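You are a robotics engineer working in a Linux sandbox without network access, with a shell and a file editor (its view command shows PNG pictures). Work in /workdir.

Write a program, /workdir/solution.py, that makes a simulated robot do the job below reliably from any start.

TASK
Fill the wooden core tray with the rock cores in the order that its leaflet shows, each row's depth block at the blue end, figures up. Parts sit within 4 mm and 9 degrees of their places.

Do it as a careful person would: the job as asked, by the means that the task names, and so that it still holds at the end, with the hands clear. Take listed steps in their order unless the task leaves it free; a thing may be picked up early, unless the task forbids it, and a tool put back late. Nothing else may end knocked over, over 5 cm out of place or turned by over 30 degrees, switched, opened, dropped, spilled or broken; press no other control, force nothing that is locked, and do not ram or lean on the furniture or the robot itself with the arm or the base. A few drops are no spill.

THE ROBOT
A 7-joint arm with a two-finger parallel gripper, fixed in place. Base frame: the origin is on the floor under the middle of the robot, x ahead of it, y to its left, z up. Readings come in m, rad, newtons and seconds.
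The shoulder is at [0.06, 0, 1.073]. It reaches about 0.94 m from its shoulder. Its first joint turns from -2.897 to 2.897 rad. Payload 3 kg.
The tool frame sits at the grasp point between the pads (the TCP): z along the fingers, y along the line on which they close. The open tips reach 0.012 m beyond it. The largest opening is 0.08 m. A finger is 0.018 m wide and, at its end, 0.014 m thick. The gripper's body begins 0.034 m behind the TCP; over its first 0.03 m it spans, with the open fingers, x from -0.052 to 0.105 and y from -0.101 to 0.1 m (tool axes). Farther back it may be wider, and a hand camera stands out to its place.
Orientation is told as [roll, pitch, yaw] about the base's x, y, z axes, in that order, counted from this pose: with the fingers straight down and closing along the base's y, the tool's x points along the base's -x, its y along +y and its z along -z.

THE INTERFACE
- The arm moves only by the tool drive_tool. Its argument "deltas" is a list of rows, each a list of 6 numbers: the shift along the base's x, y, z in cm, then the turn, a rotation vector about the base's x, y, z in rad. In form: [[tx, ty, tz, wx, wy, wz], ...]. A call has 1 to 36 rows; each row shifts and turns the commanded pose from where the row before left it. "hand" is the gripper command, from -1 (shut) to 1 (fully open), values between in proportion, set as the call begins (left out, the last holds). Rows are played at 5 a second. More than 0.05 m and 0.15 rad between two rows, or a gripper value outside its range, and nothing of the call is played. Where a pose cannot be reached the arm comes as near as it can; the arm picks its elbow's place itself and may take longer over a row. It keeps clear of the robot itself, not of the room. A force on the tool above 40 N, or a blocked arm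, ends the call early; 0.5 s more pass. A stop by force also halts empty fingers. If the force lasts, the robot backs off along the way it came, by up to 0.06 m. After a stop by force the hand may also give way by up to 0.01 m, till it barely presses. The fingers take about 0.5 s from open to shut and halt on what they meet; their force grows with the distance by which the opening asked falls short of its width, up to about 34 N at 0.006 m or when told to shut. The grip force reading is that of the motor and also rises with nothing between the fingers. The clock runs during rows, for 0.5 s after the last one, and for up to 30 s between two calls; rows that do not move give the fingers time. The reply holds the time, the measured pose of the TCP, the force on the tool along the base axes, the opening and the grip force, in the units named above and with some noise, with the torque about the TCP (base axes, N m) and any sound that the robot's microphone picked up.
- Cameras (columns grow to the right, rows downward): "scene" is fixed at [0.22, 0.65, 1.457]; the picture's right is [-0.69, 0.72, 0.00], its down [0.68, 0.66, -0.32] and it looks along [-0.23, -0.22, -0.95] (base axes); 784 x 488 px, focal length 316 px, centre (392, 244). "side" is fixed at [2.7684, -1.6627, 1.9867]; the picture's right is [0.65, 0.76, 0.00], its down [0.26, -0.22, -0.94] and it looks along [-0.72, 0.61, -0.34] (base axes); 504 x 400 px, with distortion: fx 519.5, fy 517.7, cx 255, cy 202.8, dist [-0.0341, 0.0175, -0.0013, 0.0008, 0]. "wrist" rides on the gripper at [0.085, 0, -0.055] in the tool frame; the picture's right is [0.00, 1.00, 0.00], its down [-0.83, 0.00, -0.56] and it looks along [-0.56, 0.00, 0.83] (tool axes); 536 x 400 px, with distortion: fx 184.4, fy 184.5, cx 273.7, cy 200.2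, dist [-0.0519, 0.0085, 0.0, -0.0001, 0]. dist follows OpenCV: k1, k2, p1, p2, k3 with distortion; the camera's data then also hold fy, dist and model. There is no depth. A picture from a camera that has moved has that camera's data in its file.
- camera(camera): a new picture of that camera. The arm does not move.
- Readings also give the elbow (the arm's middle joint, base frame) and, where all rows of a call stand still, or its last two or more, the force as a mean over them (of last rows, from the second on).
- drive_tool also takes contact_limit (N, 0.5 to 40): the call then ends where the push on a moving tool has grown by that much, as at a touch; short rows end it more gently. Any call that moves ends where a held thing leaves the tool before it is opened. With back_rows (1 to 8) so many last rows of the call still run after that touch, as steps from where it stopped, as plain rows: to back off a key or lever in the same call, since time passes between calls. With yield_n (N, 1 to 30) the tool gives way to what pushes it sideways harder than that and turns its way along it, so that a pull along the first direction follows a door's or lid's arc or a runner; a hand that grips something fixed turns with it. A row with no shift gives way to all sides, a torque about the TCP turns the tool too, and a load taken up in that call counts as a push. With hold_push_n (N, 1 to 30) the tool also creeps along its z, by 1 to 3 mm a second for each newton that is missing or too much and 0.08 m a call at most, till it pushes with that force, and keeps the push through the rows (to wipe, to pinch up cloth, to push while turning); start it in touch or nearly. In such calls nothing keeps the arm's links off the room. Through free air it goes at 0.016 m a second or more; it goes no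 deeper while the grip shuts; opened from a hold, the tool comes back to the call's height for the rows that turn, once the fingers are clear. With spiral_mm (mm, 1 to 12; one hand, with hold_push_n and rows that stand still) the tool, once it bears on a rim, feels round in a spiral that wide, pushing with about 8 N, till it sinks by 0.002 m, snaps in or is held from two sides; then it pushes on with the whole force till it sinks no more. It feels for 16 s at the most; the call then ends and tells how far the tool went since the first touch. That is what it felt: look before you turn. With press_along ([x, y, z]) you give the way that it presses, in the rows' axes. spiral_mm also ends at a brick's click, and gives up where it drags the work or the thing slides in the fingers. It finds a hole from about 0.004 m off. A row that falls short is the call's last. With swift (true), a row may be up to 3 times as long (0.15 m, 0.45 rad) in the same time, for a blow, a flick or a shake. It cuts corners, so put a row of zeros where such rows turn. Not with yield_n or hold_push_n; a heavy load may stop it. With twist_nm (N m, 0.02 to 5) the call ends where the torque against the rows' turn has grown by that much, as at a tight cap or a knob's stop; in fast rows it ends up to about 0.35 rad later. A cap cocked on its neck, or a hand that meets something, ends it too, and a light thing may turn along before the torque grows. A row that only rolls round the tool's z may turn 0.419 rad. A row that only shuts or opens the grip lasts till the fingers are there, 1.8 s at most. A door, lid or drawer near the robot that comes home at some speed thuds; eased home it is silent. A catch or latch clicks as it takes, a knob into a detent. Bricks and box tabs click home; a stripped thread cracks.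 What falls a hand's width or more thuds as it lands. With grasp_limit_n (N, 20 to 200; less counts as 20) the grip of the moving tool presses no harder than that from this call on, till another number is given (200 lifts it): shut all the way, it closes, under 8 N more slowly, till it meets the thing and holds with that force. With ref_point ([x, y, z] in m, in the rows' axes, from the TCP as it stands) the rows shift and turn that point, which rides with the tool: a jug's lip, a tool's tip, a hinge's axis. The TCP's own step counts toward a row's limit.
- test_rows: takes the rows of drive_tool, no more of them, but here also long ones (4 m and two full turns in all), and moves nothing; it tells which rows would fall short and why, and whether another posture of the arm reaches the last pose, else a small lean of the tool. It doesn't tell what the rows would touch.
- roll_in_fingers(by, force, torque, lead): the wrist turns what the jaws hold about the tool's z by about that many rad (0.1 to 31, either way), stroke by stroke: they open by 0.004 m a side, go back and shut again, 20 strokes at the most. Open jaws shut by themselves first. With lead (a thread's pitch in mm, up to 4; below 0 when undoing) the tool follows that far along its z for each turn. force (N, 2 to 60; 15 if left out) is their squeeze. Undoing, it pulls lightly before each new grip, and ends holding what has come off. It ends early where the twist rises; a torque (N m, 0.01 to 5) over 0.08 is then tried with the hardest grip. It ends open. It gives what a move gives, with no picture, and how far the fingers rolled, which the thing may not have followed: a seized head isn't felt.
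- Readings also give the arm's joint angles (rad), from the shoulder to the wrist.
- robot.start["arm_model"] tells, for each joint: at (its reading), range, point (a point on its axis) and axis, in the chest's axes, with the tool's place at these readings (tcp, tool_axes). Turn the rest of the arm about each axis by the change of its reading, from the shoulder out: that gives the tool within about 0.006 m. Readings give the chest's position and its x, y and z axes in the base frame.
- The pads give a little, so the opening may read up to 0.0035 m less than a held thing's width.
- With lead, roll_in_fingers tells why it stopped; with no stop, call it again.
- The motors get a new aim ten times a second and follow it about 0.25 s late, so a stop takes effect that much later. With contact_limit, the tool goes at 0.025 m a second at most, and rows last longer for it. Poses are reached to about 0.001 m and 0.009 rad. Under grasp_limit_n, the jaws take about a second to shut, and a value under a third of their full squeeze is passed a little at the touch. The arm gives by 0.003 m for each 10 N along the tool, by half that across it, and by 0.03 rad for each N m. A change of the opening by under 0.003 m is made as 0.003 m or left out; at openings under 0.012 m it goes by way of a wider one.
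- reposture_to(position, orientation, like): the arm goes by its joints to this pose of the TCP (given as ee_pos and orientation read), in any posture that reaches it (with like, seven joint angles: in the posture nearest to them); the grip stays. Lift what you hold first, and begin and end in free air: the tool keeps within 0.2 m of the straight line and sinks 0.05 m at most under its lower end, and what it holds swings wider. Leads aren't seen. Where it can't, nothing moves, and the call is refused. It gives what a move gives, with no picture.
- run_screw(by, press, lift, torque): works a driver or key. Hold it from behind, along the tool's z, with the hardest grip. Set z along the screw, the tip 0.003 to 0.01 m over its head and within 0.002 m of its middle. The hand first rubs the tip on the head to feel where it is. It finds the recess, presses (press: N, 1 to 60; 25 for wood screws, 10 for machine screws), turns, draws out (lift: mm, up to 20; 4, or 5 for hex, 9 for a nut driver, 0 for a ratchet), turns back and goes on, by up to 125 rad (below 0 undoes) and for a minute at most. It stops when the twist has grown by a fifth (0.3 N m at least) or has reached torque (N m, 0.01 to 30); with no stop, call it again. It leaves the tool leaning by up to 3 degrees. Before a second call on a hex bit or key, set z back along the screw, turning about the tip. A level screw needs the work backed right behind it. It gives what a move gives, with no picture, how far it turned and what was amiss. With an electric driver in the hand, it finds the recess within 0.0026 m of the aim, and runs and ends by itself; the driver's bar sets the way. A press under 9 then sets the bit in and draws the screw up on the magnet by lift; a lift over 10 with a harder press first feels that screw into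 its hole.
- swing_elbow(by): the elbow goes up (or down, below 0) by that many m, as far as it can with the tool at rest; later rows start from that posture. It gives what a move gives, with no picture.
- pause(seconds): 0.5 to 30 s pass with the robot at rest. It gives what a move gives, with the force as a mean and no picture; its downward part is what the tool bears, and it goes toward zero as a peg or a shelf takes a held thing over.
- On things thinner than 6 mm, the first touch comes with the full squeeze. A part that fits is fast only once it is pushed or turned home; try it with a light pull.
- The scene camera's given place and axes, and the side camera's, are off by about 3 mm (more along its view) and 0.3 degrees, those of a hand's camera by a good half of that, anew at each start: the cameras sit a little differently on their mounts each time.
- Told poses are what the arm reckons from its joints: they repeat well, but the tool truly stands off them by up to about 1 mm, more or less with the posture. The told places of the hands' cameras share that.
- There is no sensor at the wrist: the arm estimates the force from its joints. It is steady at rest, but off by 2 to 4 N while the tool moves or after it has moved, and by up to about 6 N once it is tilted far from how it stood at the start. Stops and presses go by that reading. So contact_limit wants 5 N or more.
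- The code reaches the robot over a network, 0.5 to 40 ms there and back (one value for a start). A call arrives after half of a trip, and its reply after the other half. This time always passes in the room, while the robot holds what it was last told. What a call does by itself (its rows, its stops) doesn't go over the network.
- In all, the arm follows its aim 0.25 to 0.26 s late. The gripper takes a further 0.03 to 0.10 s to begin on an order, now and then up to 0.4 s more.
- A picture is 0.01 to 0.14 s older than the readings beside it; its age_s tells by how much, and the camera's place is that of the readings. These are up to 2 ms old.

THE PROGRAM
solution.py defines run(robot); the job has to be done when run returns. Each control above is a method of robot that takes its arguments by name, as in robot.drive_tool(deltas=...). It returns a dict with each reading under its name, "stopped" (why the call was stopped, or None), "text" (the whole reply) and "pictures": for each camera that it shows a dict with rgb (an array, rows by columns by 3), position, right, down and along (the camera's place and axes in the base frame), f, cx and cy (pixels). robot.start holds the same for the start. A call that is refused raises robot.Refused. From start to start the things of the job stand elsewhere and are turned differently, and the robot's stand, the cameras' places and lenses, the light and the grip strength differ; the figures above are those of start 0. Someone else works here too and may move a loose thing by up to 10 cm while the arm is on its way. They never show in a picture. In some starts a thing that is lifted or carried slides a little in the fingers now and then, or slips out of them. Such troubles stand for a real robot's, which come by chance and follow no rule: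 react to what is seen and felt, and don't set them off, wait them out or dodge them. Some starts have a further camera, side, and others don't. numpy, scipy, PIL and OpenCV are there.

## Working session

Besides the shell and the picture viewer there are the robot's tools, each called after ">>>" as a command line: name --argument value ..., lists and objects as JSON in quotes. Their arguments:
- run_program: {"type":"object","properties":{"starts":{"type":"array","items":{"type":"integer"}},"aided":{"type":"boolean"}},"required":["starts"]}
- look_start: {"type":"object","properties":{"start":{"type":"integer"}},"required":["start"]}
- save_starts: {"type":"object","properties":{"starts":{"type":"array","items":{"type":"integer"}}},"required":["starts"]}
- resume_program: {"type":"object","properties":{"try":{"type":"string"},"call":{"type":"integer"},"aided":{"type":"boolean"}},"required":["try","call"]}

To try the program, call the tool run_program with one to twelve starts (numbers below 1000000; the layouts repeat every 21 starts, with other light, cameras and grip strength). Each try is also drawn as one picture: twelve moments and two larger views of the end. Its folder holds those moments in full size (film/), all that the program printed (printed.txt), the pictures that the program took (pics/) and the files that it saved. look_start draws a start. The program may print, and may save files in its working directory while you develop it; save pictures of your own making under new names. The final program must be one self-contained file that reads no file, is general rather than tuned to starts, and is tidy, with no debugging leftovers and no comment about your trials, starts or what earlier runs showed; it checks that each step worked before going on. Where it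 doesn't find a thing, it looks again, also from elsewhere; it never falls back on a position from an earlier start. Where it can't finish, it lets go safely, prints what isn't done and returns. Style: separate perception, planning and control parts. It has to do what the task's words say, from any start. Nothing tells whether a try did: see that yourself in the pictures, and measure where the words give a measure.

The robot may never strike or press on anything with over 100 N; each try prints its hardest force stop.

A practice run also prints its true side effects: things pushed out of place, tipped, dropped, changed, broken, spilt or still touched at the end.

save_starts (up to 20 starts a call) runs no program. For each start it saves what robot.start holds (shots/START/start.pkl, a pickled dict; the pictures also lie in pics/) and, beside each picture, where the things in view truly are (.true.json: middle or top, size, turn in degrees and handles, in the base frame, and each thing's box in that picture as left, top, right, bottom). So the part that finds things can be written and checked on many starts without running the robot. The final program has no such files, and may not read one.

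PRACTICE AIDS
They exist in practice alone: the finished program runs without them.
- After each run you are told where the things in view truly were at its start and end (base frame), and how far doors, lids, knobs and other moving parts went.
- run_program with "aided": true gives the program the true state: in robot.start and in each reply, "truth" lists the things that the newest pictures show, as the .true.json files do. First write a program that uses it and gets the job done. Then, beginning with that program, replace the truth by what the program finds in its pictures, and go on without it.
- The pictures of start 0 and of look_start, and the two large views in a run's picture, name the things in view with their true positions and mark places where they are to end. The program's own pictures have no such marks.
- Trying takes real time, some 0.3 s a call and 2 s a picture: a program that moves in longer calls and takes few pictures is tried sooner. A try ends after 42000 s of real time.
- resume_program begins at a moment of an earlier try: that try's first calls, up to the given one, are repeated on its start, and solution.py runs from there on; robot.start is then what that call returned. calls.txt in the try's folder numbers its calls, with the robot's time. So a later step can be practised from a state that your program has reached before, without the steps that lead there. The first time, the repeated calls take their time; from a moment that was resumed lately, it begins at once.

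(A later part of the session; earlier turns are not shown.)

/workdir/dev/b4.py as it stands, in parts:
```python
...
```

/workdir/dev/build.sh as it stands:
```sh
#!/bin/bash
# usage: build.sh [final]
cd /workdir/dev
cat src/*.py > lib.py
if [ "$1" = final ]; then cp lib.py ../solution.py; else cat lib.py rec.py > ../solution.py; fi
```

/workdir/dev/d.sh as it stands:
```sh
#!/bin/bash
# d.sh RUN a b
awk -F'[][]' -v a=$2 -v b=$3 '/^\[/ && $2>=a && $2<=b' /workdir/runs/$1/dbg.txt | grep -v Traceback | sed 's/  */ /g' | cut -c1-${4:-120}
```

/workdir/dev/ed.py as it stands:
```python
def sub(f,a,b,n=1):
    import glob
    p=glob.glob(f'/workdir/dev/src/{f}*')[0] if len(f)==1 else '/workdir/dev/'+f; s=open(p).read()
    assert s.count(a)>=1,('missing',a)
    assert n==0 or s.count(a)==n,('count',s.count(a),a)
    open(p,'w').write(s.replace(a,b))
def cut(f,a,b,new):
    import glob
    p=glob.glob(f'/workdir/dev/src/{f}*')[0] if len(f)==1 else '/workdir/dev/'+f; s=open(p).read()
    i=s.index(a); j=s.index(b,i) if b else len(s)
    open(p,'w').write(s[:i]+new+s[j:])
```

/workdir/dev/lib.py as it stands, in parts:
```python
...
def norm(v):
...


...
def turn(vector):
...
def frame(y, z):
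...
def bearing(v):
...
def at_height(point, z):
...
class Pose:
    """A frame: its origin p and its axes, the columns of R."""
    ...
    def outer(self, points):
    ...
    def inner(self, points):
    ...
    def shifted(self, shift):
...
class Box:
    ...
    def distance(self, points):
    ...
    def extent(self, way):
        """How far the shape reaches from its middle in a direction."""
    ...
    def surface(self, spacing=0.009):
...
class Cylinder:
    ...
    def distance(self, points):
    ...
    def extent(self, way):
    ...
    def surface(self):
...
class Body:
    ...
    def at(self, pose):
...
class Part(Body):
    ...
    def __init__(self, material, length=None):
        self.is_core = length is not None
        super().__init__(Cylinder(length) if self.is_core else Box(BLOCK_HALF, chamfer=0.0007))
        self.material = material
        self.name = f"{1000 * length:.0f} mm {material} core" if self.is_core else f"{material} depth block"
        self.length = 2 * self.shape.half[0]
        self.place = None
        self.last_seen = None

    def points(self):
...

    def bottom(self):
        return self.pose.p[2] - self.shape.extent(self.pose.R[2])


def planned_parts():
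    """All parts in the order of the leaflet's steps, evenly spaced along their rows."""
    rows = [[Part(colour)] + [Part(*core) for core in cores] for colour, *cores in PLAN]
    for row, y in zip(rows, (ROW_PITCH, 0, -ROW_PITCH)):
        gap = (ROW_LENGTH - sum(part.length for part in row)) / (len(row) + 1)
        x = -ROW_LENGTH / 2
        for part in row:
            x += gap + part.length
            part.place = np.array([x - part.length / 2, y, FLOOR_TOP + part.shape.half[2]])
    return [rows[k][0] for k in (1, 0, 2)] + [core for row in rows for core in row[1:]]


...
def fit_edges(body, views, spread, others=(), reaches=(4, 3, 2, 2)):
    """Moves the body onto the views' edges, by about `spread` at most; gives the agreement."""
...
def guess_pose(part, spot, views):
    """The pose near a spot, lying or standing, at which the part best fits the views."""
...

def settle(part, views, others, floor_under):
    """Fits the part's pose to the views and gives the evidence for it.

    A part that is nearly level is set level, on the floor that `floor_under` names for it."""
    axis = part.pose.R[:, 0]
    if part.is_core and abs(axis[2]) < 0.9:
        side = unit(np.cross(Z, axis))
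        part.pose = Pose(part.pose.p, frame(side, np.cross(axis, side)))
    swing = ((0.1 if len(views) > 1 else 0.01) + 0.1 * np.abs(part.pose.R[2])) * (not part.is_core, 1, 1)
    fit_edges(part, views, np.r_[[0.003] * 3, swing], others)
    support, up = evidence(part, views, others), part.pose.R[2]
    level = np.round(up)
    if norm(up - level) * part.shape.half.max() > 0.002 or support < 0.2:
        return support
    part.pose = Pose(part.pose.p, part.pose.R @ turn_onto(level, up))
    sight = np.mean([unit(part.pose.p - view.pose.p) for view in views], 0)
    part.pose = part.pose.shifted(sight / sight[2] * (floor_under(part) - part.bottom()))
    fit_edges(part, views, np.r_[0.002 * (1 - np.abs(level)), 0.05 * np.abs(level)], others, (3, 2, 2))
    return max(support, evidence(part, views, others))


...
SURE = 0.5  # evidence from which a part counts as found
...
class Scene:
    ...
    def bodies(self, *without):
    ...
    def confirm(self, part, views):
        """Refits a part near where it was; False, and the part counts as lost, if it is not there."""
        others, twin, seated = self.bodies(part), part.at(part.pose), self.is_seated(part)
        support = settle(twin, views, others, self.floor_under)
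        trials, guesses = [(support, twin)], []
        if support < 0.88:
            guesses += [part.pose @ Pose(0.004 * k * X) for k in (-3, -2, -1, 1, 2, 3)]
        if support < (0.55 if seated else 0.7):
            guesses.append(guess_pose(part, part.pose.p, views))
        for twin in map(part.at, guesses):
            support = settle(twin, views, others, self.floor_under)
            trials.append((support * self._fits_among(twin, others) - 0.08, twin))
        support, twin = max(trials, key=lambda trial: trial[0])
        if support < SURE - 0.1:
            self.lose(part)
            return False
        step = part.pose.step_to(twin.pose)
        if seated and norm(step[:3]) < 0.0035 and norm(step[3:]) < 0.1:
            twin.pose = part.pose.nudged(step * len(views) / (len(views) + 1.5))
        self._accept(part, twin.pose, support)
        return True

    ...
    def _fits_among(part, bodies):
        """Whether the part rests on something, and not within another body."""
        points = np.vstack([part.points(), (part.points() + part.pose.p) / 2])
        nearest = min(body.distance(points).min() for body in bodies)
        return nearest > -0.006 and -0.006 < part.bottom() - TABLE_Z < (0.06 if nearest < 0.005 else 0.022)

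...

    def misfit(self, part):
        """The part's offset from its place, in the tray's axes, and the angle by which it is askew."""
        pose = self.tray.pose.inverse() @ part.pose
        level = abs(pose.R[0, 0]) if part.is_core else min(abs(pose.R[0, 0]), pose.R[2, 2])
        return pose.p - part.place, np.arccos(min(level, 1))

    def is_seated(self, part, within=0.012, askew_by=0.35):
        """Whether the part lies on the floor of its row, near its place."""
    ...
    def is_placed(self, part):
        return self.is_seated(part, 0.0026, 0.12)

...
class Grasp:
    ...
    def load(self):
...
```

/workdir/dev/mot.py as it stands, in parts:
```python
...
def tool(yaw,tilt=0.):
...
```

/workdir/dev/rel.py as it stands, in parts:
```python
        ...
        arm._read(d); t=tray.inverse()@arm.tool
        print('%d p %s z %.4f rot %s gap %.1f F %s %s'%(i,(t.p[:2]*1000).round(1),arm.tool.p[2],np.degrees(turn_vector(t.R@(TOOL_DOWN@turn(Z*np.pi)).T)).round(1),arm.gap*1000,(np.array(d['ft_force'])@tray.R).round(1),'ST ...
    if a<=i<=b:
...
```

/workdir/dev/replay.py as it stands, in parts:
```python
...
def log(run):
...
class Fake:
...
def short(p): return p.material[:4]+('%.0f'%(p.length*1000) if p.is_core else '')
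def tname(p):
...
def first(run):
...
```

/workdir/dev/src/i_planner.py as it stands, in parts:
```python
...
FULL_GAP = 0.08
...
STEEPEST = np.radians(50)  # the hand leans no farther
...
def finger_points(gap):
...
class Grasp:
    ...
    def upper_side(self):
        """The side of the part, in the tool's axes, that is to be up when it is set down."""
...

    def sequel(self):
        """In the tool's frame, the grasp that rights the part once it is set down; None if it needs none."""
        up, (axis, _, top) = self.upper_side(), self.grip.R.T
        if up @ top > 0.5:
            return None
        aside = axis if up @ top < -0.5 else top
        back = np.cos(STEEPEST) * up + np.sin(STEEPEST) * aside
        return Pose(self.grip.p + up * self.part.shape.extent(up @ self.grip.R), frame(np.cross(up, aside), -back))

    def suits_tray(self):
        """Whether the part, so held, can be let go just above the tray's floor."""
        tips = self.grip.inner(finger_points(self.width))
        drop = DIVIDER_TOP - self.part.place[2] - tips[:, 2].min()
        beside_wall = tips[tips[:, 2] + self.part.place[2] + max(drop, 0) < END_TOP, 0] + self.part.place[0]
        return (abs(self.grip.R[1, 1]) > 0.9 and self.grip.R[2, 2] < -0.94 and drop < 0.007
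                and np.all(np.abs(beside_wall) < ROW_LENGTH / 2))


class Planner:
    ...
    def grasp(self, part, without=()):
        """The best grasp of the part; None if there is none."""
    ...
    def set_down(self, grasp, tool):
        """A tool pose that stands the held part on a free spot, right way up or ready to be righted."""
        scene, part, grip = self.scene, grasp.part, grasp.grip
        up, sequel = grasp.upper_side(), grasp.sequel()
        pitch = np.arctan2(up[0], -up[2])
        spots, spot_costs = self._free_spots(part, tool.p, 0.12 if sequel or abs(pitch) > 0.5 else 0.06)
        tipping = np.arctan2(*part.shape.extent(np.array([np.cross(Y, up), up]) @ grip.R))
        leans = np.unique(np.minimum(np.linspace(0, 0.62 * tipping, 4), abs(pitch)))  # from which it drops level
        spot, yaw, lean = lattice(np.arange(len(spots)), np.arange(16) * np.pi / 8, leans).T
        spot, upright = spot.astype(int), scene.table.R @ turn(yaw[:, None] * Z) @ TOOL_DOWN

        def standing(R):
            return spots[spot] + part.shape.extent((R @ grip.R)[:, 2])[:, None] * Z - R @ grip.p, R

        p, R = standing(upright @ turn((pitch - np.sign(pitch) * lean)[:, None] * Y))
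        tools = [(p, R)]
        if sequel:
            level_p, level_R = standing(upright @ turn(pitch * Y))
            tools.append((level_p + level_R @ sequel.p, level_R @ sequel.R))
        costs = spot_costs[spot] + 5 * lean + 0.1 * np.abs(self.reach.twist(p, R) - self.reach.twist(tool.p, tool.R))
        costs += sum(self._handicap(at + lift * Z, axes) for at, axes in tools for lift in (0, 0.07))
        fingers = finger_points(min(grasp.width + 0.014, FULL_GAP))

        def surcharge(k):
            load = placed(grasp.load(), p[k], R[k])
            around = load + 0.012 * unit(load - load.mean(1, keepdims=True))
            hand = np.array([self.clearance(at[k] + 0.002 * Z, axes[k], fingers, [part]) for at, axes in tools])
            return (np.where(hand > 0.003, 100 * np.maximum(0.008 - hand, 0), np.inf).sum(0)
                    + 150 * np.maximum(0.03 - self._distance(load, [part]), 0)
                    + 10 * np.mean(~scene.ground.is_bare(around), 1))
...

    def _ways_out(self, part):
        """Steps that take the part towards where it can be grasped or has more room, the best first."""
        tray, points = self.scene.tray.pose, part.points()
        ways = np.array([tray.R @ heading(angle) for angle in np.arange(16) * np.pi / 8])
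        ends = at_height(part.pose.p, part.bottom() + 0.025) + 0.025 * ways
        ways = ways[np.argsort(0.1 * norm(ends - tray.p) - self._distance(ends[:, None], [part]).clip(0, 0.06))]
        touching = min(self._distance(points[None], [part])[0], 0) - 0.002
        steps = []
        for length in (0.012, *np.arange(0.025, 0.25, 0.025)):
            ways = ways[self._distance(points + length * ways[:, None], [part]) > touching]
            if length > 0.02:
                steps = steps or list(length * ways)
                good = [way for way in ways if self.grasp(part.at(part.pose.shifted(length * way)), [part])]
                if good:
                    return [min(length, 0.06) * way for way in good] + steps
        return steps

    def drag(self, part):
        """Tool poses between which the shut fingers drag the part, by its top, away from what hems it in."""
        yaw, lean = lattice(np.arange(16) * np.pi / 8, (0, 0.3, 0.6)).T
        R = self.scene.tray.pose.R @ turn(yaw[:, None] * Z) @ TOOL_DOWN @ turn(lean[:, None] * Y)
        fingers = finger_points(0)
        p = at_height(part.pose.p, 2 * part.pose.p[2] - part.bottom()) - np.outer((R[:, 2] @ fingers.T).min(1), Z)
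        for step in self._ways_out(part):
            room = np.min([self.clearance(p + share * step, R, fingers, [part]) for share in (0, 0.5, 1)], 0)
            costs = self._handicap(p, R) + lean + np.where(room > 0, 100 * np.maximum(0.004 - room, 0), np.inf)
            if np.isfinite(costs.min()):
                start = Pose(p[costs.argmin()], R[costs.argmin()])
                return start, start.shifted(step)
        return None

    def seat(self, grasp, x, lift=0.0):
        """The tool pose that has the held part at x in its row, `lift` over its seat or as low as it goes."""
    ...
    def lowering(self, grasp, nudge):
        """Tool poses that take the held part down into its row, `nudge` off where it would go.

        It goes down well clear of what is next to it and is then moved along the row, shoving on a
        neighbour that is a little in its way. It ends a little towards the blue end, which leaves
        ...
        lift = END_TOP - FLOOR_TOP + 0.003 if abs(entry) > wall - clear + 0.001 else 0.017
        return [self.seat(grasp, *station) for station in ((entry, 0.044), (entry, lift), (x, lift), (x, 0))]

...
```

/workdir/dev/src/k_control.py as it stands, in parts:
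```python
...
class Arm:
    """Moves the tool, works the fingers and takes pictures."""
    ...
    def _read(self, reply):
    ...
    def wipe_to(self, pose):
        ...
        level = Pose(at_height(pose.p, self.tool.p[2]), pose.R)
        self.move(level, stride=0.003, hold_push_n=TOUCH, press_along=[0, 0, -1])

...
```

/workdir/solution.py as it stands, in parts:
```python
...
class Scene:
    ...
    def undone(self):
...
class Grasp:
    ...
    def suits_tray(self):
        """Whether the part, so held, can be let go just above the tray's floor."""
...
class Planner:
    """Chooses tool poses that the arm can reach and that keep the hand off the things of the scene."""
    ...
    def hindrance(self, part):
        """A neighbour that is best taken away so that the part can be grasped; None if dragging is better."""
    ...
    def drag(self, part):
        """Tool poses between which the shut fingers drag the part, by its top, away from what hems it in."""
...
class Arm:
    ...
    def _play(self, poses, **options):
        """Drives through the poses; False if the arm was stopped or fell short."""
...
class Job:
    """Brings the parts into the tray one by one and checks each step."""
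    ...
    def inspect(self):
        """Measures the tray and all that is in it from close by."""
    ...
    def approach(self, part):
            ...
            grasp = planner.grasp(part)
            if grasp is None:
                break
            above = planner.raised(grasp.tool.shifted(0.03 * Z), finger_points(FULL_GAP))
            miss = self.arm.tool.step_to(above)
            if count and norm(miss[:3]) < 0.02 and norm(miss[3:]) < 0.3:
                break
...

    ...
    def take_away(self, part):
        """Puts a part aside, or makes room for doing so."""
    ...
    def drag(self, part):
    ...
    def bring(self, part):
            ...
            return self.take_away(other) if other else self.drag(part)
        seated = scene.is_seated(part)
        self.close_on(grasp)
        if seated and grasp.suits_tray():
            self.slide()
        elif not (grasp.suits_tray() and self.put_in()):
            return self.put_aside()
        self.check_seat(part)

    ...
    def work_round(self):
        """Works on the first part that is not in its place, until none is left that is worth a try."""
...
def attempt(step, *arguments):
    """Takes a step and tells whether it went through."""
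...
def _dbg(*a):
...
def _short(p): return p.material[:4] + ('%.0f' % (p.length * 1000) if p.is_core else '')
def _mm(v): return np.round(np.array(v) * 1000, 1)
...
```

```bash
cd /workdir/dev; tail -27 /tmp/r.txt; ./d.sh 016_start38 305 335 110; grep -E 'SEAT (yell|lime48)|confirm yell' ../runs/016_start38/dbg.txt | sed 's/  */ /g' | head -12
```

```text
   [485] DRAGGED [-4.5, -0.3, -4.7]
   [492] TRAY MOVED
   [492] TRAY MOVED
   [492] TRAY MOVED
   [498]      confirm lime96 False 4 [0.0, 0.0] none
   [498] review 6 missing ['lime96']
   [520] review 11 missing ['lime96']
   [542] review 11 missing ['lime96']
   [542] SETBACK the 96 mm limestone core is nowhere to be seen
   [548] review 3 missing ['lime96']
   [567] UNWOUND [1.662, 0.099, 0.058, 2.183, -0.01, 0.864, 1.531]
   [574] review 11 missing ['lime96']
   [596] review 11 missing ['lime96']
   [596] SETBACK the 96 mm limestone core is nowhere to be seen
   [602] review 3 missing ['lime96']
   [612] SLID
   [624] review 5 missing ['lime96']
   [634]   held False [0.11, 0.18, 0.15] [8.3, 3.2, 0.0] err [-3.6, 0.2, 52.0]
   [634] PUT_IN FAILED
   [634] ASIDE lime48 [-0.2505, 0.1649, 0.0217]
   [636]   held False [0.24, 0.25, 0.28] [-0.0, 0.0, 0.0] err [-152.2, 152.2, 47.1]
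   [646]      confirm lime48 False 3 [0.48, 0.47] none
   [646] SETBACK the 48 mm limestone core is not where it was
   [652] review 3 missing ['lime48']
   [671] UNWOUND [1.562, 0.101, 0.161, 2.185, -0.024, 0.857, 1.548]
   seen x -3.3 -0.9 0.0 -0.6 0.2 -0.6 -1.5 0.4 -0.5 1.0 1.3 0.6 0.8 1.4 0.6 -0.1 max xy 3.5
   true x -1.8 -1.3 -0.5 -1.5 -1.2 -1.7 -1.7 -0.3 -1.1 0.3 1.1 -0.3 0.2 -0.2 -1.0 -0.8 max 2.5 maxy 2.2
[310] refit_tray 0.9614999890327454 [0.4145, 0.343, 0.74] -45.1058
[310] confirm yell True 2 [0.35, 0.41] err [-1.6, -0.3, 1.1]
[310] confirm red True 2 [0.29, 0.35] err [0.4, 0.4, -0.0]
[310] confirm whit True 3 [0.24, 0.1] err [1.2, 0.6, -0.0]
[310] confirm sand95 True 3 [0.91, 0.92] err [0.8, 0.3, -0.0]
[310] confirm sand40 True 3 [0.89, 0.85] err [1.4, 0.7, -0.0]
[310] confirm sand65 True 3 [0.88, 0.83] err [0.7, -0.4, -0.0]
[310] confirm lime72 True 2 [0.34, 0.46] err [0.7, -0.5, -0.0]
[310] confirm lime48 True 3 [0.47, 0.44] err [1.1, -0.2, -0.0]
[310] confirm lime96 True 4 [0.57, 0.59] err [1.0, 0.3, -0.0]
[310] confirm schi48 True 3 [0.63, 0.51] err [1.0, -0.3, -0.0]
[310] confirm schi80 True 2 [0.96, 0.91] err [0.3, -0.4, -0.0]
[310] confirm basa68 True 4 [0.88, 0.89] err [0.9, 0.1, -0.0]
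[310] confirm basa40 True 4 [0.43, 0.41] err [0.7, 0.5, -0.0]
[310] confirm gran40 True 4 [0.5, 0.5] err [1.2, 0.5, -0.0]
[310] confirm gran72 True 3 [0.91, 0.89] err [0.8, -0.2, -0.0]
[310] confirm gnei52 True 3 [0.9, 0.76] err [0.9, 0.3, -0.0]
[310] review 5 missing []
[310] lettering [0.1, -0.0, 1.0] 0.117
[310] lettering [-0.0, 0.0, 1.0] 0.26
[310] lettering [-0.0, 0.0, 1.0] 0.136
[312] confirm yell True 1 [0.93] err [-1.4, -0.2, 1.5]
[312] lettering [0.1, -0.0, 1.0] 0.116
[312] confirm lime48 True 1 [0.35, 0.4] err [1.1, 0.0, -0.0]
[312] confirm red True 1 [0.89, 0.67] err [0.3, -0.1, -0.0]
[312] confirm whit True 1 [0.92, 0.68] err [1.4, 0.7, -0.0]
[312] confirm basa68 True 1 [0.52, 0.49] err [0.8, 0.3, -0.0]
[314] confirm lime48 True 1 [0.44, 0.5] err [1.3, 0.1, -0.0]
[314] confirm yell True 1 [0.92] err [-1.2, -0.3, 2.3]
[314] confirm red True 1 [0.3, 0.29] err [0.3, 0.2, -0.0]
[314] confirm sand95 True 1 [0.94, 0.9] err [0.9, 0.3, -0.0]
[314] confirm whit True 1 [0.12, 0.1] err [1.4, 0.7, -0.0]
[314] confirm basa68 True 1 [0.86, 0.88] err [1.0, 0.3, -0.0]
[314] confirm basa40 True 1 [0.37, 0.33] err [0.2, 0.7, -0.0]
[316] confirm lime48 True 1 [0.93, 0.83] err [1.4, 0.1, -0.0]
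[316] confirm lime48 True 2 [0.58, 0.51] err [1.5, 0.2, -0.0]
[320] DRAGGED [-1.5, 1.0, -0.2]
[327] confirm yell True 3 [0.49, 0.43] err [-1.7, -0.7, 1.8]
[327] confirm red True 2 [0.48, 0.44] err [0.6, -0.1, -0.0]
[327] confirm whit True 3 [0.1, 0.08] err [1.6, 0.3, -0.0]
[327] confirm sand95 True 3 [0.94, 0.93] err [1.3, 0.3, -0.0]
[327] confirm sand40 True 3 [0.5, 0.43] err [1.1, 0.7, -0.0]
[327] confirm sand65 True 3 [0.52, 0.53] err [0.9, -0.3, -0.0]
[327] confirm lime48 True 3 [0.73, 0.72] err [-0.2, -0.2, -0.0]
[327] confirm lime96 True 3 [0.81, 0.8] err [1.3, 0.3, -0.0]
[327] confirm schi48 True 3 [0.6, 0.6] err [1.2, 0.3, -0.0]
[327] confirm schi80 True 1 [0.91, 0.94] err [-0.5, -0.3, -0.0]
[327] confirm basa68 True 3 [0.43, 0.42] err [1.3, 0.0, -0.0]
[327] confirm basa40 True 3 [0.34, 0.33] err [0.1, 0.5, -0.0]
[327] confirm gran40 True 3 [0.44, 0.38] err [0.9, 0.9, -0.0]
[327] confirm gran72 True 2 [0.96, 0.94] err [0.7, -0.4, -0.0]
[327] confirm gnei52 True 2 [0.52, 0.5] err [0.6, 0.1, -0.0]
[327] review 3 missing []
[329] confirm yell True 1 [0.75, 0.78] err [-2.3, -0.8, 1.5]
[329] lettering [0.1, -0.0, 1.0] 0.139
[329] confirm lime48 True 1 [0.51, 0.56] err [0.0, -0.1, -0.0]
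[329] confirm red True 1 [0.36, 0.37] err [0.3, 0.0, -0.0]
[329] confirm whit True 1 [0.1, 0.12] err [1.6, 0.2, -0.0]
[329] confirm sand95 True 1 [0.91, 0.9] err [1.1, 0.2, -0.0]
[329] confirm basa68 True 1 [0.52, 0.45] err [1.0, -0.0, -0.0]
[333] DRAGGED [3.0, 3.4, -2.2]
[334] short None [-3.1, -2.9, -5.2]
[30] confirm yell True 1 [0.0, 0.0] err [0.9, -0.4, -0.5]
[32] confirm yell True 1 [1.0, 0.98] err [0.6, -1.0, -0.5]
[32] confirm yell True 2 [0.95, 0.94] err [0.7, -1.0, -0.5]
[45] confirm yell True 1 [0.9, 0.93] err [-0.0, 0.1, -0.5]
[45] SEAT yell [-0.3, 0.2, 0.0] 0.4 deg
[62] confirm yell True 1 [1.0, 0.94] err [0.9, 0.9, -0.5]
[79] confirm yell True 1 [0.35, 0.36] err [1.3, -1.8, -0.5]
[96] confirm yell True 1 [0.9, 0.79] err [1.2, 1.7, -0.5]
[164] confirm yell True 1 [0.98, 0.92] err [1.1, 1.2, -0.5]
[164] SEAT lime48 [-1.0, -0.4, 0.0] 0.1 deg
[232] confirm yell True 1 [0.37, 0.32] err [0.8, 0.6, -0.5]
[310] confirm yell True 2 [0.35, 0.41] err [-1.6, -0.3, 1.1]
```

```bash
cd /workdir/dev; ./d.sh 016_start42 0 400 | grep -E -A1 'MOVED|calib|refit_tray'; python - <<'E'
import pickle,numpy as np
L=pickle.load(open('/workdir/runs/016_start42/log.pkl','rb'))
for i,(n,k,d) in enumerate(L):
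    if d.get('stopped') or np.linalg.norm(d.get('ft_force',0))>14: print(i,{a:b for a,b in k.items() if a!='deltas'},len(k['deltas']),d['ee_pos'],d['ft_force'],d['finger_gap'],(d['stopped'] or '')[:90])
E
```

```text
[12] calib 0.9750000238418579 [-0.6, -0.2, 2.4] [0.4137, 0.485, 0.7403] -44.7706
[12] calib 0.9750000238418579 [-0.6, -0.2, 2.4] [0.4137, 0.485, 0.7403] -44.7705
[12] leaflet [0.6284, 0.654, 0.8747]
--
[89] TRAY MOVED
[95] refit_tray 0.8907999992370605 [0.4142, 0.4862, 0.7401] -45.1856
[95] confirm yell True 1 [0.37, 0.35] err [-0.4, -0.9, 0.1]
--
[307] TRAY MOVED
[313] refit_tray 0.8819000124931335 [0.4156, 0.4877, 0.7404] -44.8622
[313] confirm gnei52 True 1 [0.39, 0.36] err [-0.9, 3.5, 0.4]
--
[323] refit_tray 0.9129999876022339 [0.4155, 0.4881, 0.7407] -45.0118
[323] confirm yell True 2 [0.49, 0.41] err [-0.9, 0.6, 0.7]
76 {'hand': np.float64(-2.220446049250313e-16)} 3 [0.278, 0.5422, 0.7872] [0.6, 0.4, -1.0] 0.04 stopped in row 1: the force on the tool passed its limit at 40 N (the readings are from af
201 {'contact_limit': 8.0} 6 [0.444, 0.4567, 0.7844] [-0.8, 0.8, 2.1] 0.0356 stopped in row 6: the force on the tool changed by as much as was asked; the commanded pos
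```

```bash
cd /workdir/dev; cat > traymove.py <<'E'
import pickle,numpy as np,glob,sys,re
for f in sorted(sum([glob.glob(f'/workdir/runs/{a}*/log.pkl') for a in sys.argv[1:]],[])):
    if '015_start36' in f: continue
    L=pickle.load(open(f,'rb')); last=None; o=[]
    for i,(n,k,d) in enumerate(L):
        for t in d.get('truth',[]):
            if t['name']=='wooden core tray':
                c=np.r_[np.array(t['centre'][:2])*1000,t['yaw']]
                if last is not None and np.any(c!=last): o.append('%d%s%s'%(i,'h' if 'hand' in k else 'f' if 'contact_limit' in k else n[0],np.round(c-c0).astype(int).tolist()))
                if last is None: c0=c
                last=c
    print(f[14:-8],c0,' '.join(o[:14]).replace(', ',','))
E
python traymove.py 015 016; ./d.sh 016_start42 66 80; ./d.sh 016_start42 294 307; sed -n '77,79p' ../runs/016_start42/calls.txt | cut -c1-300
```

```text
[66] confirm whit True 1 [0.91, 0.91] err [0.3, -0.2, 0.3]
[66] confirm whit True 2 [0.93, 0.93] err [0.3, -0.2, 0.3]
[69] PICKED whit tilt 0 w [36.0, 50.0, 36.0] grip [-2.8, -0.0, 11.9] twist 0.2 direct True
[72] held True [0.91, 0.91, 0.91] [0.0, 0.0, -0.0] err [-0.3, 0.0, 0.7]
[79] confirm whit True 1 [0.99, 0.99] err [-0.5, -0.3, 0.3]
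[79] lettering [0.0, -0.0, 1.0] 0.197
[79] confirm yell True 1 [0.43, 0.48] err [1.1, -4.0, 0.3]
[79] confirm basa40 True 1 [0.3, 0.3] err [0.9, -0.2, 0.3]
[79] SEAT whit [-0.2, 1.1, 0.0] 1.0 deg
[294] confirm gnei52 True 1 [0.46, 0.41] err [2.1, -1.1, 0.1]
[294] confirm gnei52 True 2 [0.91, 0.86] err [2.0, -0.9, 0.1]
[297] PICKED gnei52 tilt 12 w [36.0, 50.0, 35.7] grip [0.4, -0.0, 5.5] twist 0.8 direct True
[300] held True [0.59, 0.83, 0.86] [0.4, 1.6, -0.0] err [-2.0, 0.0, 0.4]
[307] TRAY MOVED
77 145.7 s drive_tool
78 147.2 s drive_tool
79 147.2 s cameraTraceback (most recent call last):
  File "/workdir/dev/traymove.py", line 12, in <module>
    print(f[14:-8],c0,' '.join(o[:14]).replace(', ',','))
                   ^^
NameError: name 'c0' is not defined
```

```bash
cd /workdir/dev; cat > tl.py <<'E'
"""timeline: tl.py RUN a b part..."""
from replay import *
import sys
L=pickle.load(open(f'/workdir/runs/{sys.argv[1]}/log.pkl','rb')); arm=Arm(Fake(L)); N={short(p):tname(p) for p in planned_parts()}; N['tray']='wooden core tray'
tray=Pose(*[d['notes']['state']['tray'] for n,k,d in L[:40] if 'state' in d.get('notes',{})][-1]); f=lambda v:str(np.round(v*1000,1).tolist()).replace(' ','')
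for i in range(int(sys.argv[2]),int(sys.argv[3])+1):
    n,k,d=L[i]
    if n=='camera': continue
    arm._read(d); T={t['name']:t for t in d.get('truth',[])}
    print(i,'feel' if 'contact_limit' in k else 'push' if 'hold_push_n' in k else 'hand' if 'hand' in k else 'move',f(tray.inner(arm.tool.p)),'gap %.1f'%(arm.gap*1e3),str(d['ft_force']).replace(' ',''),*[a+f(tray.inner(np.array(T[N[a]]['centre']))) for a in sys.argv[4:] if N[a] in T],'STOP' if d['stopped'] else '')
E
python tl.py 016_start42 71 78 whit yell red; python tl.py 016_start42 299 306 gnei52 schi80 lime72 red
```

```text
71 move [-136.1,-54.3,94.3] gap 36.0 [0.6,0.1,0.0] whit[-138.6,-54.4,81.7] yell[-137.7,-1.4,33.7] red[-139.6,54.5,33.7] 
73 move [-134.4,-55.1,90.6] gap 36.0 [0.6,-0.2,-1.1] whit[-137.2,-55.8,77.7] yell[-137.7,-1.4,33.7] red[-139.6,54.5,33.7] 
74 feel [-137.1,-55.8,62.8] gap 36.0 [0.1,-0.4,-0.1] whit[-140.0,-55.8,49.7] yell[-137.7,-1.4,33.7] red[-139.6,54.5,33.7] 
75 feel [-136.8,-54.4,46.3] gap 36.0 [-1.0,-0.4,0.2] whit[-138.6,-54.4,33.7] yell[-137.7,-1.4,33.7] red[-139.6,54.5,33.7] 
76 hand [-136.6,-55.0,46.9] gap 40.0 [0.6,0.4,-1.0] whit[-139.3,-53.7,33.7] yell[-141.2,3.6,33.7] red[-138.9,56.6,33.7] STOP
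77 move [-136.5,-55.1,75.5] gap 44.7 [-0.6,1.1,1.1] whit[-139.3,-53.7,33.7] yell[-141.2,3.6,33.7] red[-138.9,56.6,33.7] 
78 hand [-201.5,-69.3,106.2] gap 79.7 [-1.3,0.8,-0.7] whit[-139.3,-53.7,33.7] yell[-141.2,3.6,33.7] red[-138.9,56.6,33.7] 
299 move [122.6,-55.4,87.0] gap 35.7 [-0.5,-0.2,-3.6] gnei52[124.4,-55.5,82.7] schi80[107.0,0.5,32.7] lime72[110.7,56.3,32.7] red[-138.9,58.0,33.7] 
301 move [123.4,-54.2,80.5] gap 35.7 [-0.6,0.4,-2.8] gnei52[124.4,-54.0,75.7] schi80[107.0,0.5,32.7] lime72[110.7,56.3,32.7] red[-138.9,58.0,33.7] 
302 feel [120.7,-54.1,66.1] gap 35.7 [-0.1,-0.8,-2.4] gnei52[122.3,-54.7,61.7] schi80[107.0,0.5,32.7] lime72[110.7,56.3,32.7] red[-138.9,58.0,33.7] 
303 feel [120.9,-55.0,44.2] gap 35.7 [0.7,1.8,-1.1] gnei52[122.3,-54.7,39.7] schi80[107.0,0.5,32.7] lime72[110.7,56.3,32.7] red[-138.9,58.0,33.7] 
304 hand [121.0,-55.2,44.0] gap 39.8 [0.8,2.3,0.0] gnei52[122.3,-56.2,32.7] schi80[107.0,0.5,32.7] lime72[110.0,58.4,32.7] red[-138.9,58.0,33.7] 
305 move [121.0,-55.2,78.0] gap 39.8 [-0.2,-0.5,0.8] gnei52[122.3,-56.2,32.7] schi80[107.0,0.5,32.7] lime72[110.0,58.4,32.7] red[-138.9,58.0,33.7] 
306 hand [58.3,-69.3,104.7] gap 79.8 [-0.7,0.7,0.3] gnei52[122.3,-56.2,32.7] schi80[107.0,0.5,32.7] lime72[110.0,58.4,32.7] red[-138.9,58.0,33.7] 
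```

```bash
cd /workdir/dev; cat > e1.py <<'E'
from ed import *
# seated parts are fitted level
sub('f','def settle(part, views, others, floor_under):','def settle(part, views, others, floor_under, may_lean=True):')
sub('f','(0.1 if len(views) > 1 else 0.01)','(0.1 if may_lean and len(views) > 1 else 0.01)')
sub('f','''    fit_edges(part, views, np.r_[[0.003] * 3, swing], others)
''','''    fit_edges(part, views, np.r_[0.003 - 0.0025 * (not may_lean) * np.abs(part.pose.R[2]), swing], others)
''')
cut('g','        others, twin, seated = self.bodies(part)','        if support < SURE - 0.1','''        others, twin, seated = self.bodies(part), part.at(part.pose), self.is_seated(part)
        if seated:
            twin.pose = Pose(at_height(part.pose.p, self.tray.pose.outer(part.place)[2]),
                             turn(Z * bearing(part.pose.R[:, 0])))
        guesses = [(twin.pose @ Pose(0.004 * k * X), not seated) for k in (-3, -2, -1, 1, 2, 3)]
        support = settle(twin, views, others, self.floor_under, not seated)
        trials = [(support, twin)]
        if support < (0.55 if seated else 0.7):
            guesses.append((guess_pose(part, part.pose.p, views), True))
        for pose, may_lean in guesses if support < 0.88 else ():
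            twin = part.at(pose)
            support = settle(twin, views, others, self.floor_under, may_lean)
            trials.append((support * self._fits_among(twin, others) - 0.08, twin))
        support, twin = max(trials, key=lambda trial: trial[0])
''')
sub('g','''        if seated and norm(step[:3]) < 0.0035 and norm(step[3:]) < 0.1:''','''        if seated and norm(step[:3]) < 0.0035 and norm(step[3:] * (5, 5, 1)) < 0.1:''')
sub('g','''        return pose.p - part.place, np.arccos(min(level, 1))''','''        offset = pose.p - part.place
        before, behind = part.play
        if -before - 0.003 < offset[0] < behind + 0.003 and all(map(self._is_in_row, part.row)):
            offset[0] = np.clip(offset[0], -before, behind)
        return offset, np.arccos(min(level, 1))''')
sub('g','''    def misfit(self, part):''','''    def _is_in_row(self, part):
        return part.pose is not None and norm(self.tray.pose.inner(part.pose.p) - part.place) < 0.015

    def misfit(self, part):''')
sub('b','''        self.place = None
''','''        self.row = self.place = None
        self.play = None  # how far it can slide either way in its full row
''')
sub('b','''        for part in row:
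            x += gap + part.length
''','''        for index, part in enumerate(row):
            x += gap + part.length
            part.row, part.play = row, ((index + 1) * gap, (len(row) - index) * gap)
''')
sub('g','self.is_seated(part, 0.0026, 0.12)','self.is_seated(part, 0.0028, 0.13)')
# sequel for every set-down
cut('i','    def sequel(self):','    def suits_tray','''    def sequel(self):
        """In the tool's frame, the next grasp once the part is set down, and the angle by which it leans."""
        up, (axis, _, top) = self.upper_side(), self.grip.R.T
        aside, lean = axis if abs(up @ top) > 0.5 else top, STEEPEST * (up @ top < 0.5)
        back = np.cos(lean) * up + np.sin(lean) * aside
        height = self.part.shape.extent(up @ self.grip.R) - 0.01 * (not lean)
        return Pose(self.grip.p + up * height, frame(np.cross(up, aside), -back)), lean

''')
sub('i','up, sequel = grasp.upper_side(), grasp.sequel()','up, (sequel, next_lean) = grasp.upper_side(), grasp.sequel()')
sub('i','0.12 if sequel or abs(pitch) > 0.5 else 0.06','0.12 if max(next_lean, abs(pitch)) > 0.5 else 0.06')
sub('i','''        tools = [(p, R)]
        if sequel:
            level_p, level_R = standing(upright @ turn(pitch * Y))
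            tools.append((level_p + level_R @ sequel.p, level_R @ sequel.R))
''','''        level_p, level_R = standing(upright @ turn(pitch * Y))
        tools = [(p, R), (level_p + level_R @ sequel.p, level_R @ sequel.R)]
''')
sub('i','finger_points(min(grasp.width + 0.014, FULL_GAP))','finger_points(np.clip(grasp.width + 0.014, 0.05, FULL_GAP))')
# drags
sub('i','''        tray, points = self.scene.tray.pose, part.points()
''','''        tray, points = self.scene.tray.pose, part.bulk()
        if self.scene.is_seated(part):
            return [-self.scene.misfit(part)[0][0] * tray.R[:, 0]]
''')
sub('i','"""Steps that take the part towards where it can be grasped or has more room, the best first."""','"""Steps that take a seated part to its place, or another towards where it can be grasped; best first."""')
sub('i','drag the part, by its top, away from what hems it in."""','drag the part by its top; None if they cannot."""')
sub('i','_ways_out','_drag_steps',2)
sub('g','''        points = np.vstack([part.points(), (part.points() + part.pose.p) / 2])
        nearest = min(body.distance(points).min() for body in bodies)''','''        points = part.bulk()
        nearest = min(body.distance(points).min() for body in bodies)''')
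sub('b','''    def bottom(self):''','''    def bulk(self):
        """Points on the part and within it."""
        return np.vstack([self.points(), self.pose.outer(self.shape.surface() * (0.9, 0.5, 0.5))])

    def bottom(self):''')
sub('i','''        return [self.seat(grasp, *station) for station in ((entry, 0.044), (entry, lift), (x, lift), (x, 0))]''','''        *way, seat = [self.seat(grasp, *station) for station in ((entry, 0.044), (entry, lift), (x, lift), (x, 0))]
        outward = 0 if part.is_core else 0.001 * np.sign(part.place[1])  # keeps the finger off the middle block
        return [*way, seat.shifted(outward * self.scene.tray.pose.R[:, 1])]''')
E
python e1.py; ./build.sh; time python b4.py; grep -n -A8 'def hindrance' src/i_planner.py
```

```text
0 160 lost 0 >2 0 >4 0 med 0.2
3 160 lost 0 >2 36 >4 0 med 1.8
6 160 lost 0 >2 3 >4 0 med 0.5
10 160 lost 0 >2 2 >4 0 med 0.4
223:    def hindrance(self, part):
224-        """A neighbour that is best taken away so that the part can be grasped; None if dragging is better."""
225-        movable = [other for other in self.scene.neighbours(part, 0.035) if self.grasp(other)]
226-        movable.sort(key=lambda other: (self.scene.is_seated(other), self.grasp(part, [other]) is None))
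227-        if movable and not (self.scene.is_seated(movable[0]) and self.drag(part)):
228-            return movable[0]
229-        return None
230-
231-    def _free_spots(self, part, near, wanted):
real	3m11.205s
user	3m11.074s
sys	0m0.292s
```

```bash
cd /workdir/dev; cat > e1.py <<'E'
from ed import *
cut('g','    def _is_in_row(self','    def misfit','''    def _play(self, part, others):
        """How far the part can slide from its place before it has packed those others against a wall."""
        in_row = all(each.pose and norm(self.tray.pose.inner(each.pose.p) - each.place) < 0.012
                     for each in (part, *others))
        return (len(others) + 1) * part.gap if in_row else np.inf

''')
cut('g','        offset = pose.p - part.place\n','        return offset, np.arccos','''        offset, index = pose.p - part.place, part.row.index(part)
        offset[0] = np.clip(offset[0], -self._play(part, part.row[:index]), self._play(part, part.row[index + 1:]))
''')
sub('b','''        self.row = self.place = None
        self.play = None  # how far it can slide either way in its full row
''','''        self.row = self.gap = self.place = None
''')
sub('b','''        for index, part in enumerate(row):
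            x += gap + part.length
            part.row, part.play = row, ((index + 1) * gap, (len(row) - index) * gap)
''','''        for part in row:
            x += gap + part.length
            part.row, part.gap = row, gap
''')
sub('i','''            return [-self.scene.misfit(part)[0][0] * tray.R[:, 0]]
''','''            along = self.scene.misfit(part)[0][0]
            return [-along * tray.R[:, 0]] if abs(along) > 0.002 else []
''')
sub('m','''        if grasp is None:
            other = self.planner.hindrance(part)
            return self.take_away(other) if other else self.drag(part)
        seated = scene.is_seated(part)
''','''        seated = scene.is_seated(part)
        if seated and not (grasp and grasp.suits_tray()) and self.planner.drag(part):
            return self.drag(part)
        if grasp is None:
            other = self.planner.hindrance(part)
            return self.take_away(other) if other else self.drag(part)
''')
E
python e1.py; ./build.sh; cat > mischief2.py <<'E'

# ---- development only: shoves seated parts, to practise recovery ----
_fill0 = Job.fill
def _fill(self):
    _fill0(self); by = {_short(p): p for p in self.scene.parts}; steps = Planner._drag_steps
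    for n, d in (('lime48', .007), ('yell', .009), ('gran72', -.006)):
        Planner._drag_steps = lambda s, p: [d * self.scene.tray.pose.R[:, 0]]
        attempt(self.drag, by[n]); _dbg('MISCHIEF', [(_short(p), float(_mm(self.scene.misfit(p)[0][0]))) for p in self.scene.undone() if p.pose])
    Planner._drag_steps = steps
    for _ in range(3):
        self.inspect()
        if not self.scene.undone(): break
        self.work_round()
Job.fill = _fill
E
cat mischief2.py >> ../solution.py; timeout 500 python plan.py | tail -40 | cut -c1-200
```

```text
0 time 2.5; 1 time 2.2; 2 time 2.2; 3 | schi48 | 0.884 | True | schi48 t35 r-0 w36 o50 tw0.2 - | down [-0.37  0.03] lean0 | schi48 t0 r-0 w36 o50 tw1.4 D
3 | gnei52 | 0.875 | True | gnei52 t30 r-17 w36 o44 tw1.8 - | down [-0.28  0.09] lean0 | gnei52 t0 r-0 w36 o50 tw1.9 D
3 time 3.0; 4 | basa68 | 0.877 | True | basa68 t30 r-0 w68 o80 tw0.4 - | down [ 0.24 -0.06] lean0 | basa68 t0 r0 w36 o50 tw1.9 D
4 time 3.0; 5 time 2.1; 6 | red | 0.465 | True | red t0 r-0 w18 o32 tw0.2 - | down [-0.03 -0.14] lean0 | red t0 r0 w36 o50 tw1.9 D
6 time 2.5; 7 | gnei52 | 0.849 | True | gnei52 t25 r0 w36 o50 tw0.4 - | down [-0.29  0.12] lean0 | gnei52 t0 r-0 w36 o50 tw0.2 D
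7 time 2.1; 8 time 2.0; 9 | gnei52 | 0.879 | True | gnei52 t46 r-11 w36 o50 tw1.7 - | down [-0.45 -0.11] lean0 | gnei52 t0 r-0 w36 o50 tw2.4 D
9 time 2.4; 10 time 2.2; 11 time 2.2; 12 time 2.2; 13 time 2.1; 14 time 2.1; 15 | gnei52 | 0.879 | True | gnei52 t45 r0 w52 o66 tw2.2 - | down [-0.21  0.14] lean0 | gnei52 t0 r-0 w36 o50 tw0.0 D
15 time 2.4; 16 time 2.0; 17 | lime48 | 0.389 | True | lime48 t0 r0 w48 o62 tw2.8 - | down [-0.23  0.11] lean0 | lime48 t0 r-0 w36 o50 tw1.6 D
17 time 3.9; 18 | sand40 | 0.409 | True | sand40 t0 r-0 w40 o54 tw2.4 - | down [ 0.22 -0.1 ] lean0 | sand40 t0 r-0 w36 o50 tw1.4 D
18 time 3.0; 19 | yell | 0.502 | True | yell t0 r-0 w18 o32 tw0.2 - | down [-0.05 -0.15] lean0 | yell t0 r0 w36 o50 tw1.8 D
19 | gnei52 | 0.888 | True | gnei52 t45 r0 w36 o50 tw2.3 - | down [ 0.31 -0.12] lean0 | gnei52 t0 r0 w36 o50 tw-0.3 D
19 time 2.6; 20 time 2.1; 
```

>>> run_program --starts '[36]' --aided true

```text
start 36: the program ran to its end; ended at 928 s after 460 calls; force stops 0; side effects: none; picture: runs/017_start36/film.png
truly, at the start (base frame, m): red depth block middle [0.399, 0.257, 0.759], turned 141.0 degrees; long sandstone core middle [0.074, 0.674, 0.766], turned -51.0 degrees; short sandstone core middle [0.438, 0.087, 0.758], turned 172.0 degrees; medium sandstone core middle [0.252, 0.677, 0.766], turned -51.0 degrees; medium limestone core middle [0.198, 0.633, 0.766], turned -51.0 degrees; yellow depth block middle [0.173, 0.463, 0.759], turned -165.0 degrees; short limestone core middle [0.194, 0.364, 0.758], turned 117.0 degrees; long limestone core middle [0.73, 0.14, 0.766], turned -18.0 degrees; short schist core middle [0.129, 0.719, 0.766], turned -51.0 degrees; long schist core middle [0.513, -0.006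, 0.758], turned 149.0 degrees; white depth block middle [0.243, 0.407, 0.759], turned 112.0 degrees; long basalt core middle [0.646, 0.24, 0.766], turned -18.0 degrees; short basalt core middle [0.144, 0.589, 0.766], turned -51.0 degrees; short granite core middle [0.625, 0.174, 0.766], turned -18.0 degrees; long granite core middle [-0.062, 0.573, 0.758], turned 119.0 degrees; gneiss core middle [0.294, 0.847, 0.758], turned -43.0 degrees
truly, at the end (base frame, m): red depth block middle [0.355, 0.551, 0.774], turned -135.0 degrees; long sandstone core middle [0.395, 0.51, 0.773], turned -45.0 degrees; short sandstone core middle [0.444, 0.462, 0.773], turned -46.0 degrees; medium sandstone core middle [0.483, 0.424, 0.773], turned -44.0 degrees; medium limestone core middle [0.533, 0.374, 0.773], turned -45.0 degrees; yellow depth block middle [0.316, 0.514, 0.774], turned -135.0 degrees; short limestone core middle [0.34, 0.488, 0.773], turned 135.0 degrees; long limestone core middle [0.393, 0.435, 0.773], turned -44.0 degrees; short schist core middle [0.444, 0.384, 0.773], turned -44.0 degrees; long schist core middle [0.492, 0.338, 0.773], turned 135.0 degrees; white depth block middle [0.276, 0.473, 0.774], turned 45.0 degrees; long basalt core middle [0.307, 0.443, 0.773], turned -45.0 degrees; short basalt core middle [0.345, 0.404, 0.773], turned -45.0 degrees; short granite core middle [0.375, 0.378, 0.773], turned 135.0 degrees; long granite core middle [0.416, 0.334, 0.773], turned 135.0 degrees; gneiss core middle [0.462, 0.289, 0.773], turned 135.0 degrees
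Setback: the 40 mm granite core left the fingers.
All depth blocks and cores are in their places.
```

```bash
cd /workdir/dev; python rep.py 017 | head -60; grep MISCH ../runs/017*/dbg.txt
```

```text
== 017_start36 [460] cpu 202.5485
   [75]   short row 6 the force on the tool  [0.1, 0.4, -0.1]
   [261]   short row 9 the held thing left th [156.0, -126.1, 0.4]
   [261] SETBACK the 40 mm granite core left the fingers
   [274] PICKED gran40 tilt 50 w [36.0, 50.0, 36.7] grip [-11.5, -0.0, 6.8] twist -1.0 direct False
   [275] ASIDE gran40 [0.454, -0.1245, 0.0218]
   [327] PICKED gnei52 tilt 50 w [52.0, 66.0, 52.1] grip [-0.2, -0.0, 9.5] twist 2.1 direct False
   [328] ASIDE gnei52 [-0.2122, -0.1184, 0.028]
   [371] DRAGGED [-1.3, 1.4, 0.6]
   [382] DRAGGED [-2.0, 1.6, 2.6]
   [393] DRAGGED [1.7, -1.0, 0.5]
   [421] SLID
   [443] SLID
   seen x -0.5 0.5 0.5 -0.5 -0.5 0.2 0.2 0.4 1.8 0.5 -0.7 -0.2 -1.9 -2.7 -0.8 -1.1 max xy 3.3
   true x -0.4 1.1 0.5 0.2 -0.4 -0.1 0.4 0.3 1.6 0.1 0.9 -0.8 -1.7 -3.6 -0.9 0.0 max 4.1 maxy 2.0
[378] MISCHIEF [('lime48', 3.6)]
[389] MISCHIEF [('lime48', 2.9)]
[400] MISCHIEF [('lime48', 2.9), ('gran72', -4.3)]
```

```bash
cd /workdir/dev; ls; cat build.sh; wc -l src/*; ls /workdir/runs | tail -20
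```

```text
b2.py
b3.py
b4.py
b5.py
b6.py
b7.py
bench.py
build.sh
cal6.pkl
col.pkl
colfit.py
colours.py
colplot.py
d.sh
e1.py
ed.py
fit_tray.py
geo0.py
l.png
leaf0.py
lib.py
m_a.png
m_b.png
m_c.png
m_d.png
mischief.py
mischief2.py
mk.py
mk2.py
mot.py
o.png
p2.py
p3.py
plan.py
probe.py
rec.py
rel.py
rep.py
replay.py
slips.py
src
src_v1
src_v3
src_v4
survey0.py
t.png
t1.py
t10.py
t2.py
t3.py
t4.py
t5.py
t6.py
t7.py
t8.py
t9.py
tb6.pkl
tl.py
traymove.py
util.py
#!/bin/bash
# usage: build.sh [final]
cd /workdir/dev
cat src/*.py > lib.py
if [ "$1" = final ]; then cp lib.py ../solution.py; else cat lib.py rec.py > ../solution.py; fi
   54 src/a_head.py
  278 src/b_geometry.py
   93 src/c_view.py
   98 src/d_edges.py
   62 src/e_furniture.py
  188 src/f_parts.py
  269 src/g_scene.py
   74 src/h_paths.py
  365 src/i_planner.py
   98 src/k_control.py
  367 src/m_job.py
 1946 total
011_start1
011_start13
011_start3
011_start4
012_start1
013_start2
014_start2
015_start28
015_start30
015_start31
015_start36
015_start40
015_start41
016_start33
016_start38
016_start39
016_start42
016_start47
016_start48
017_start36
```

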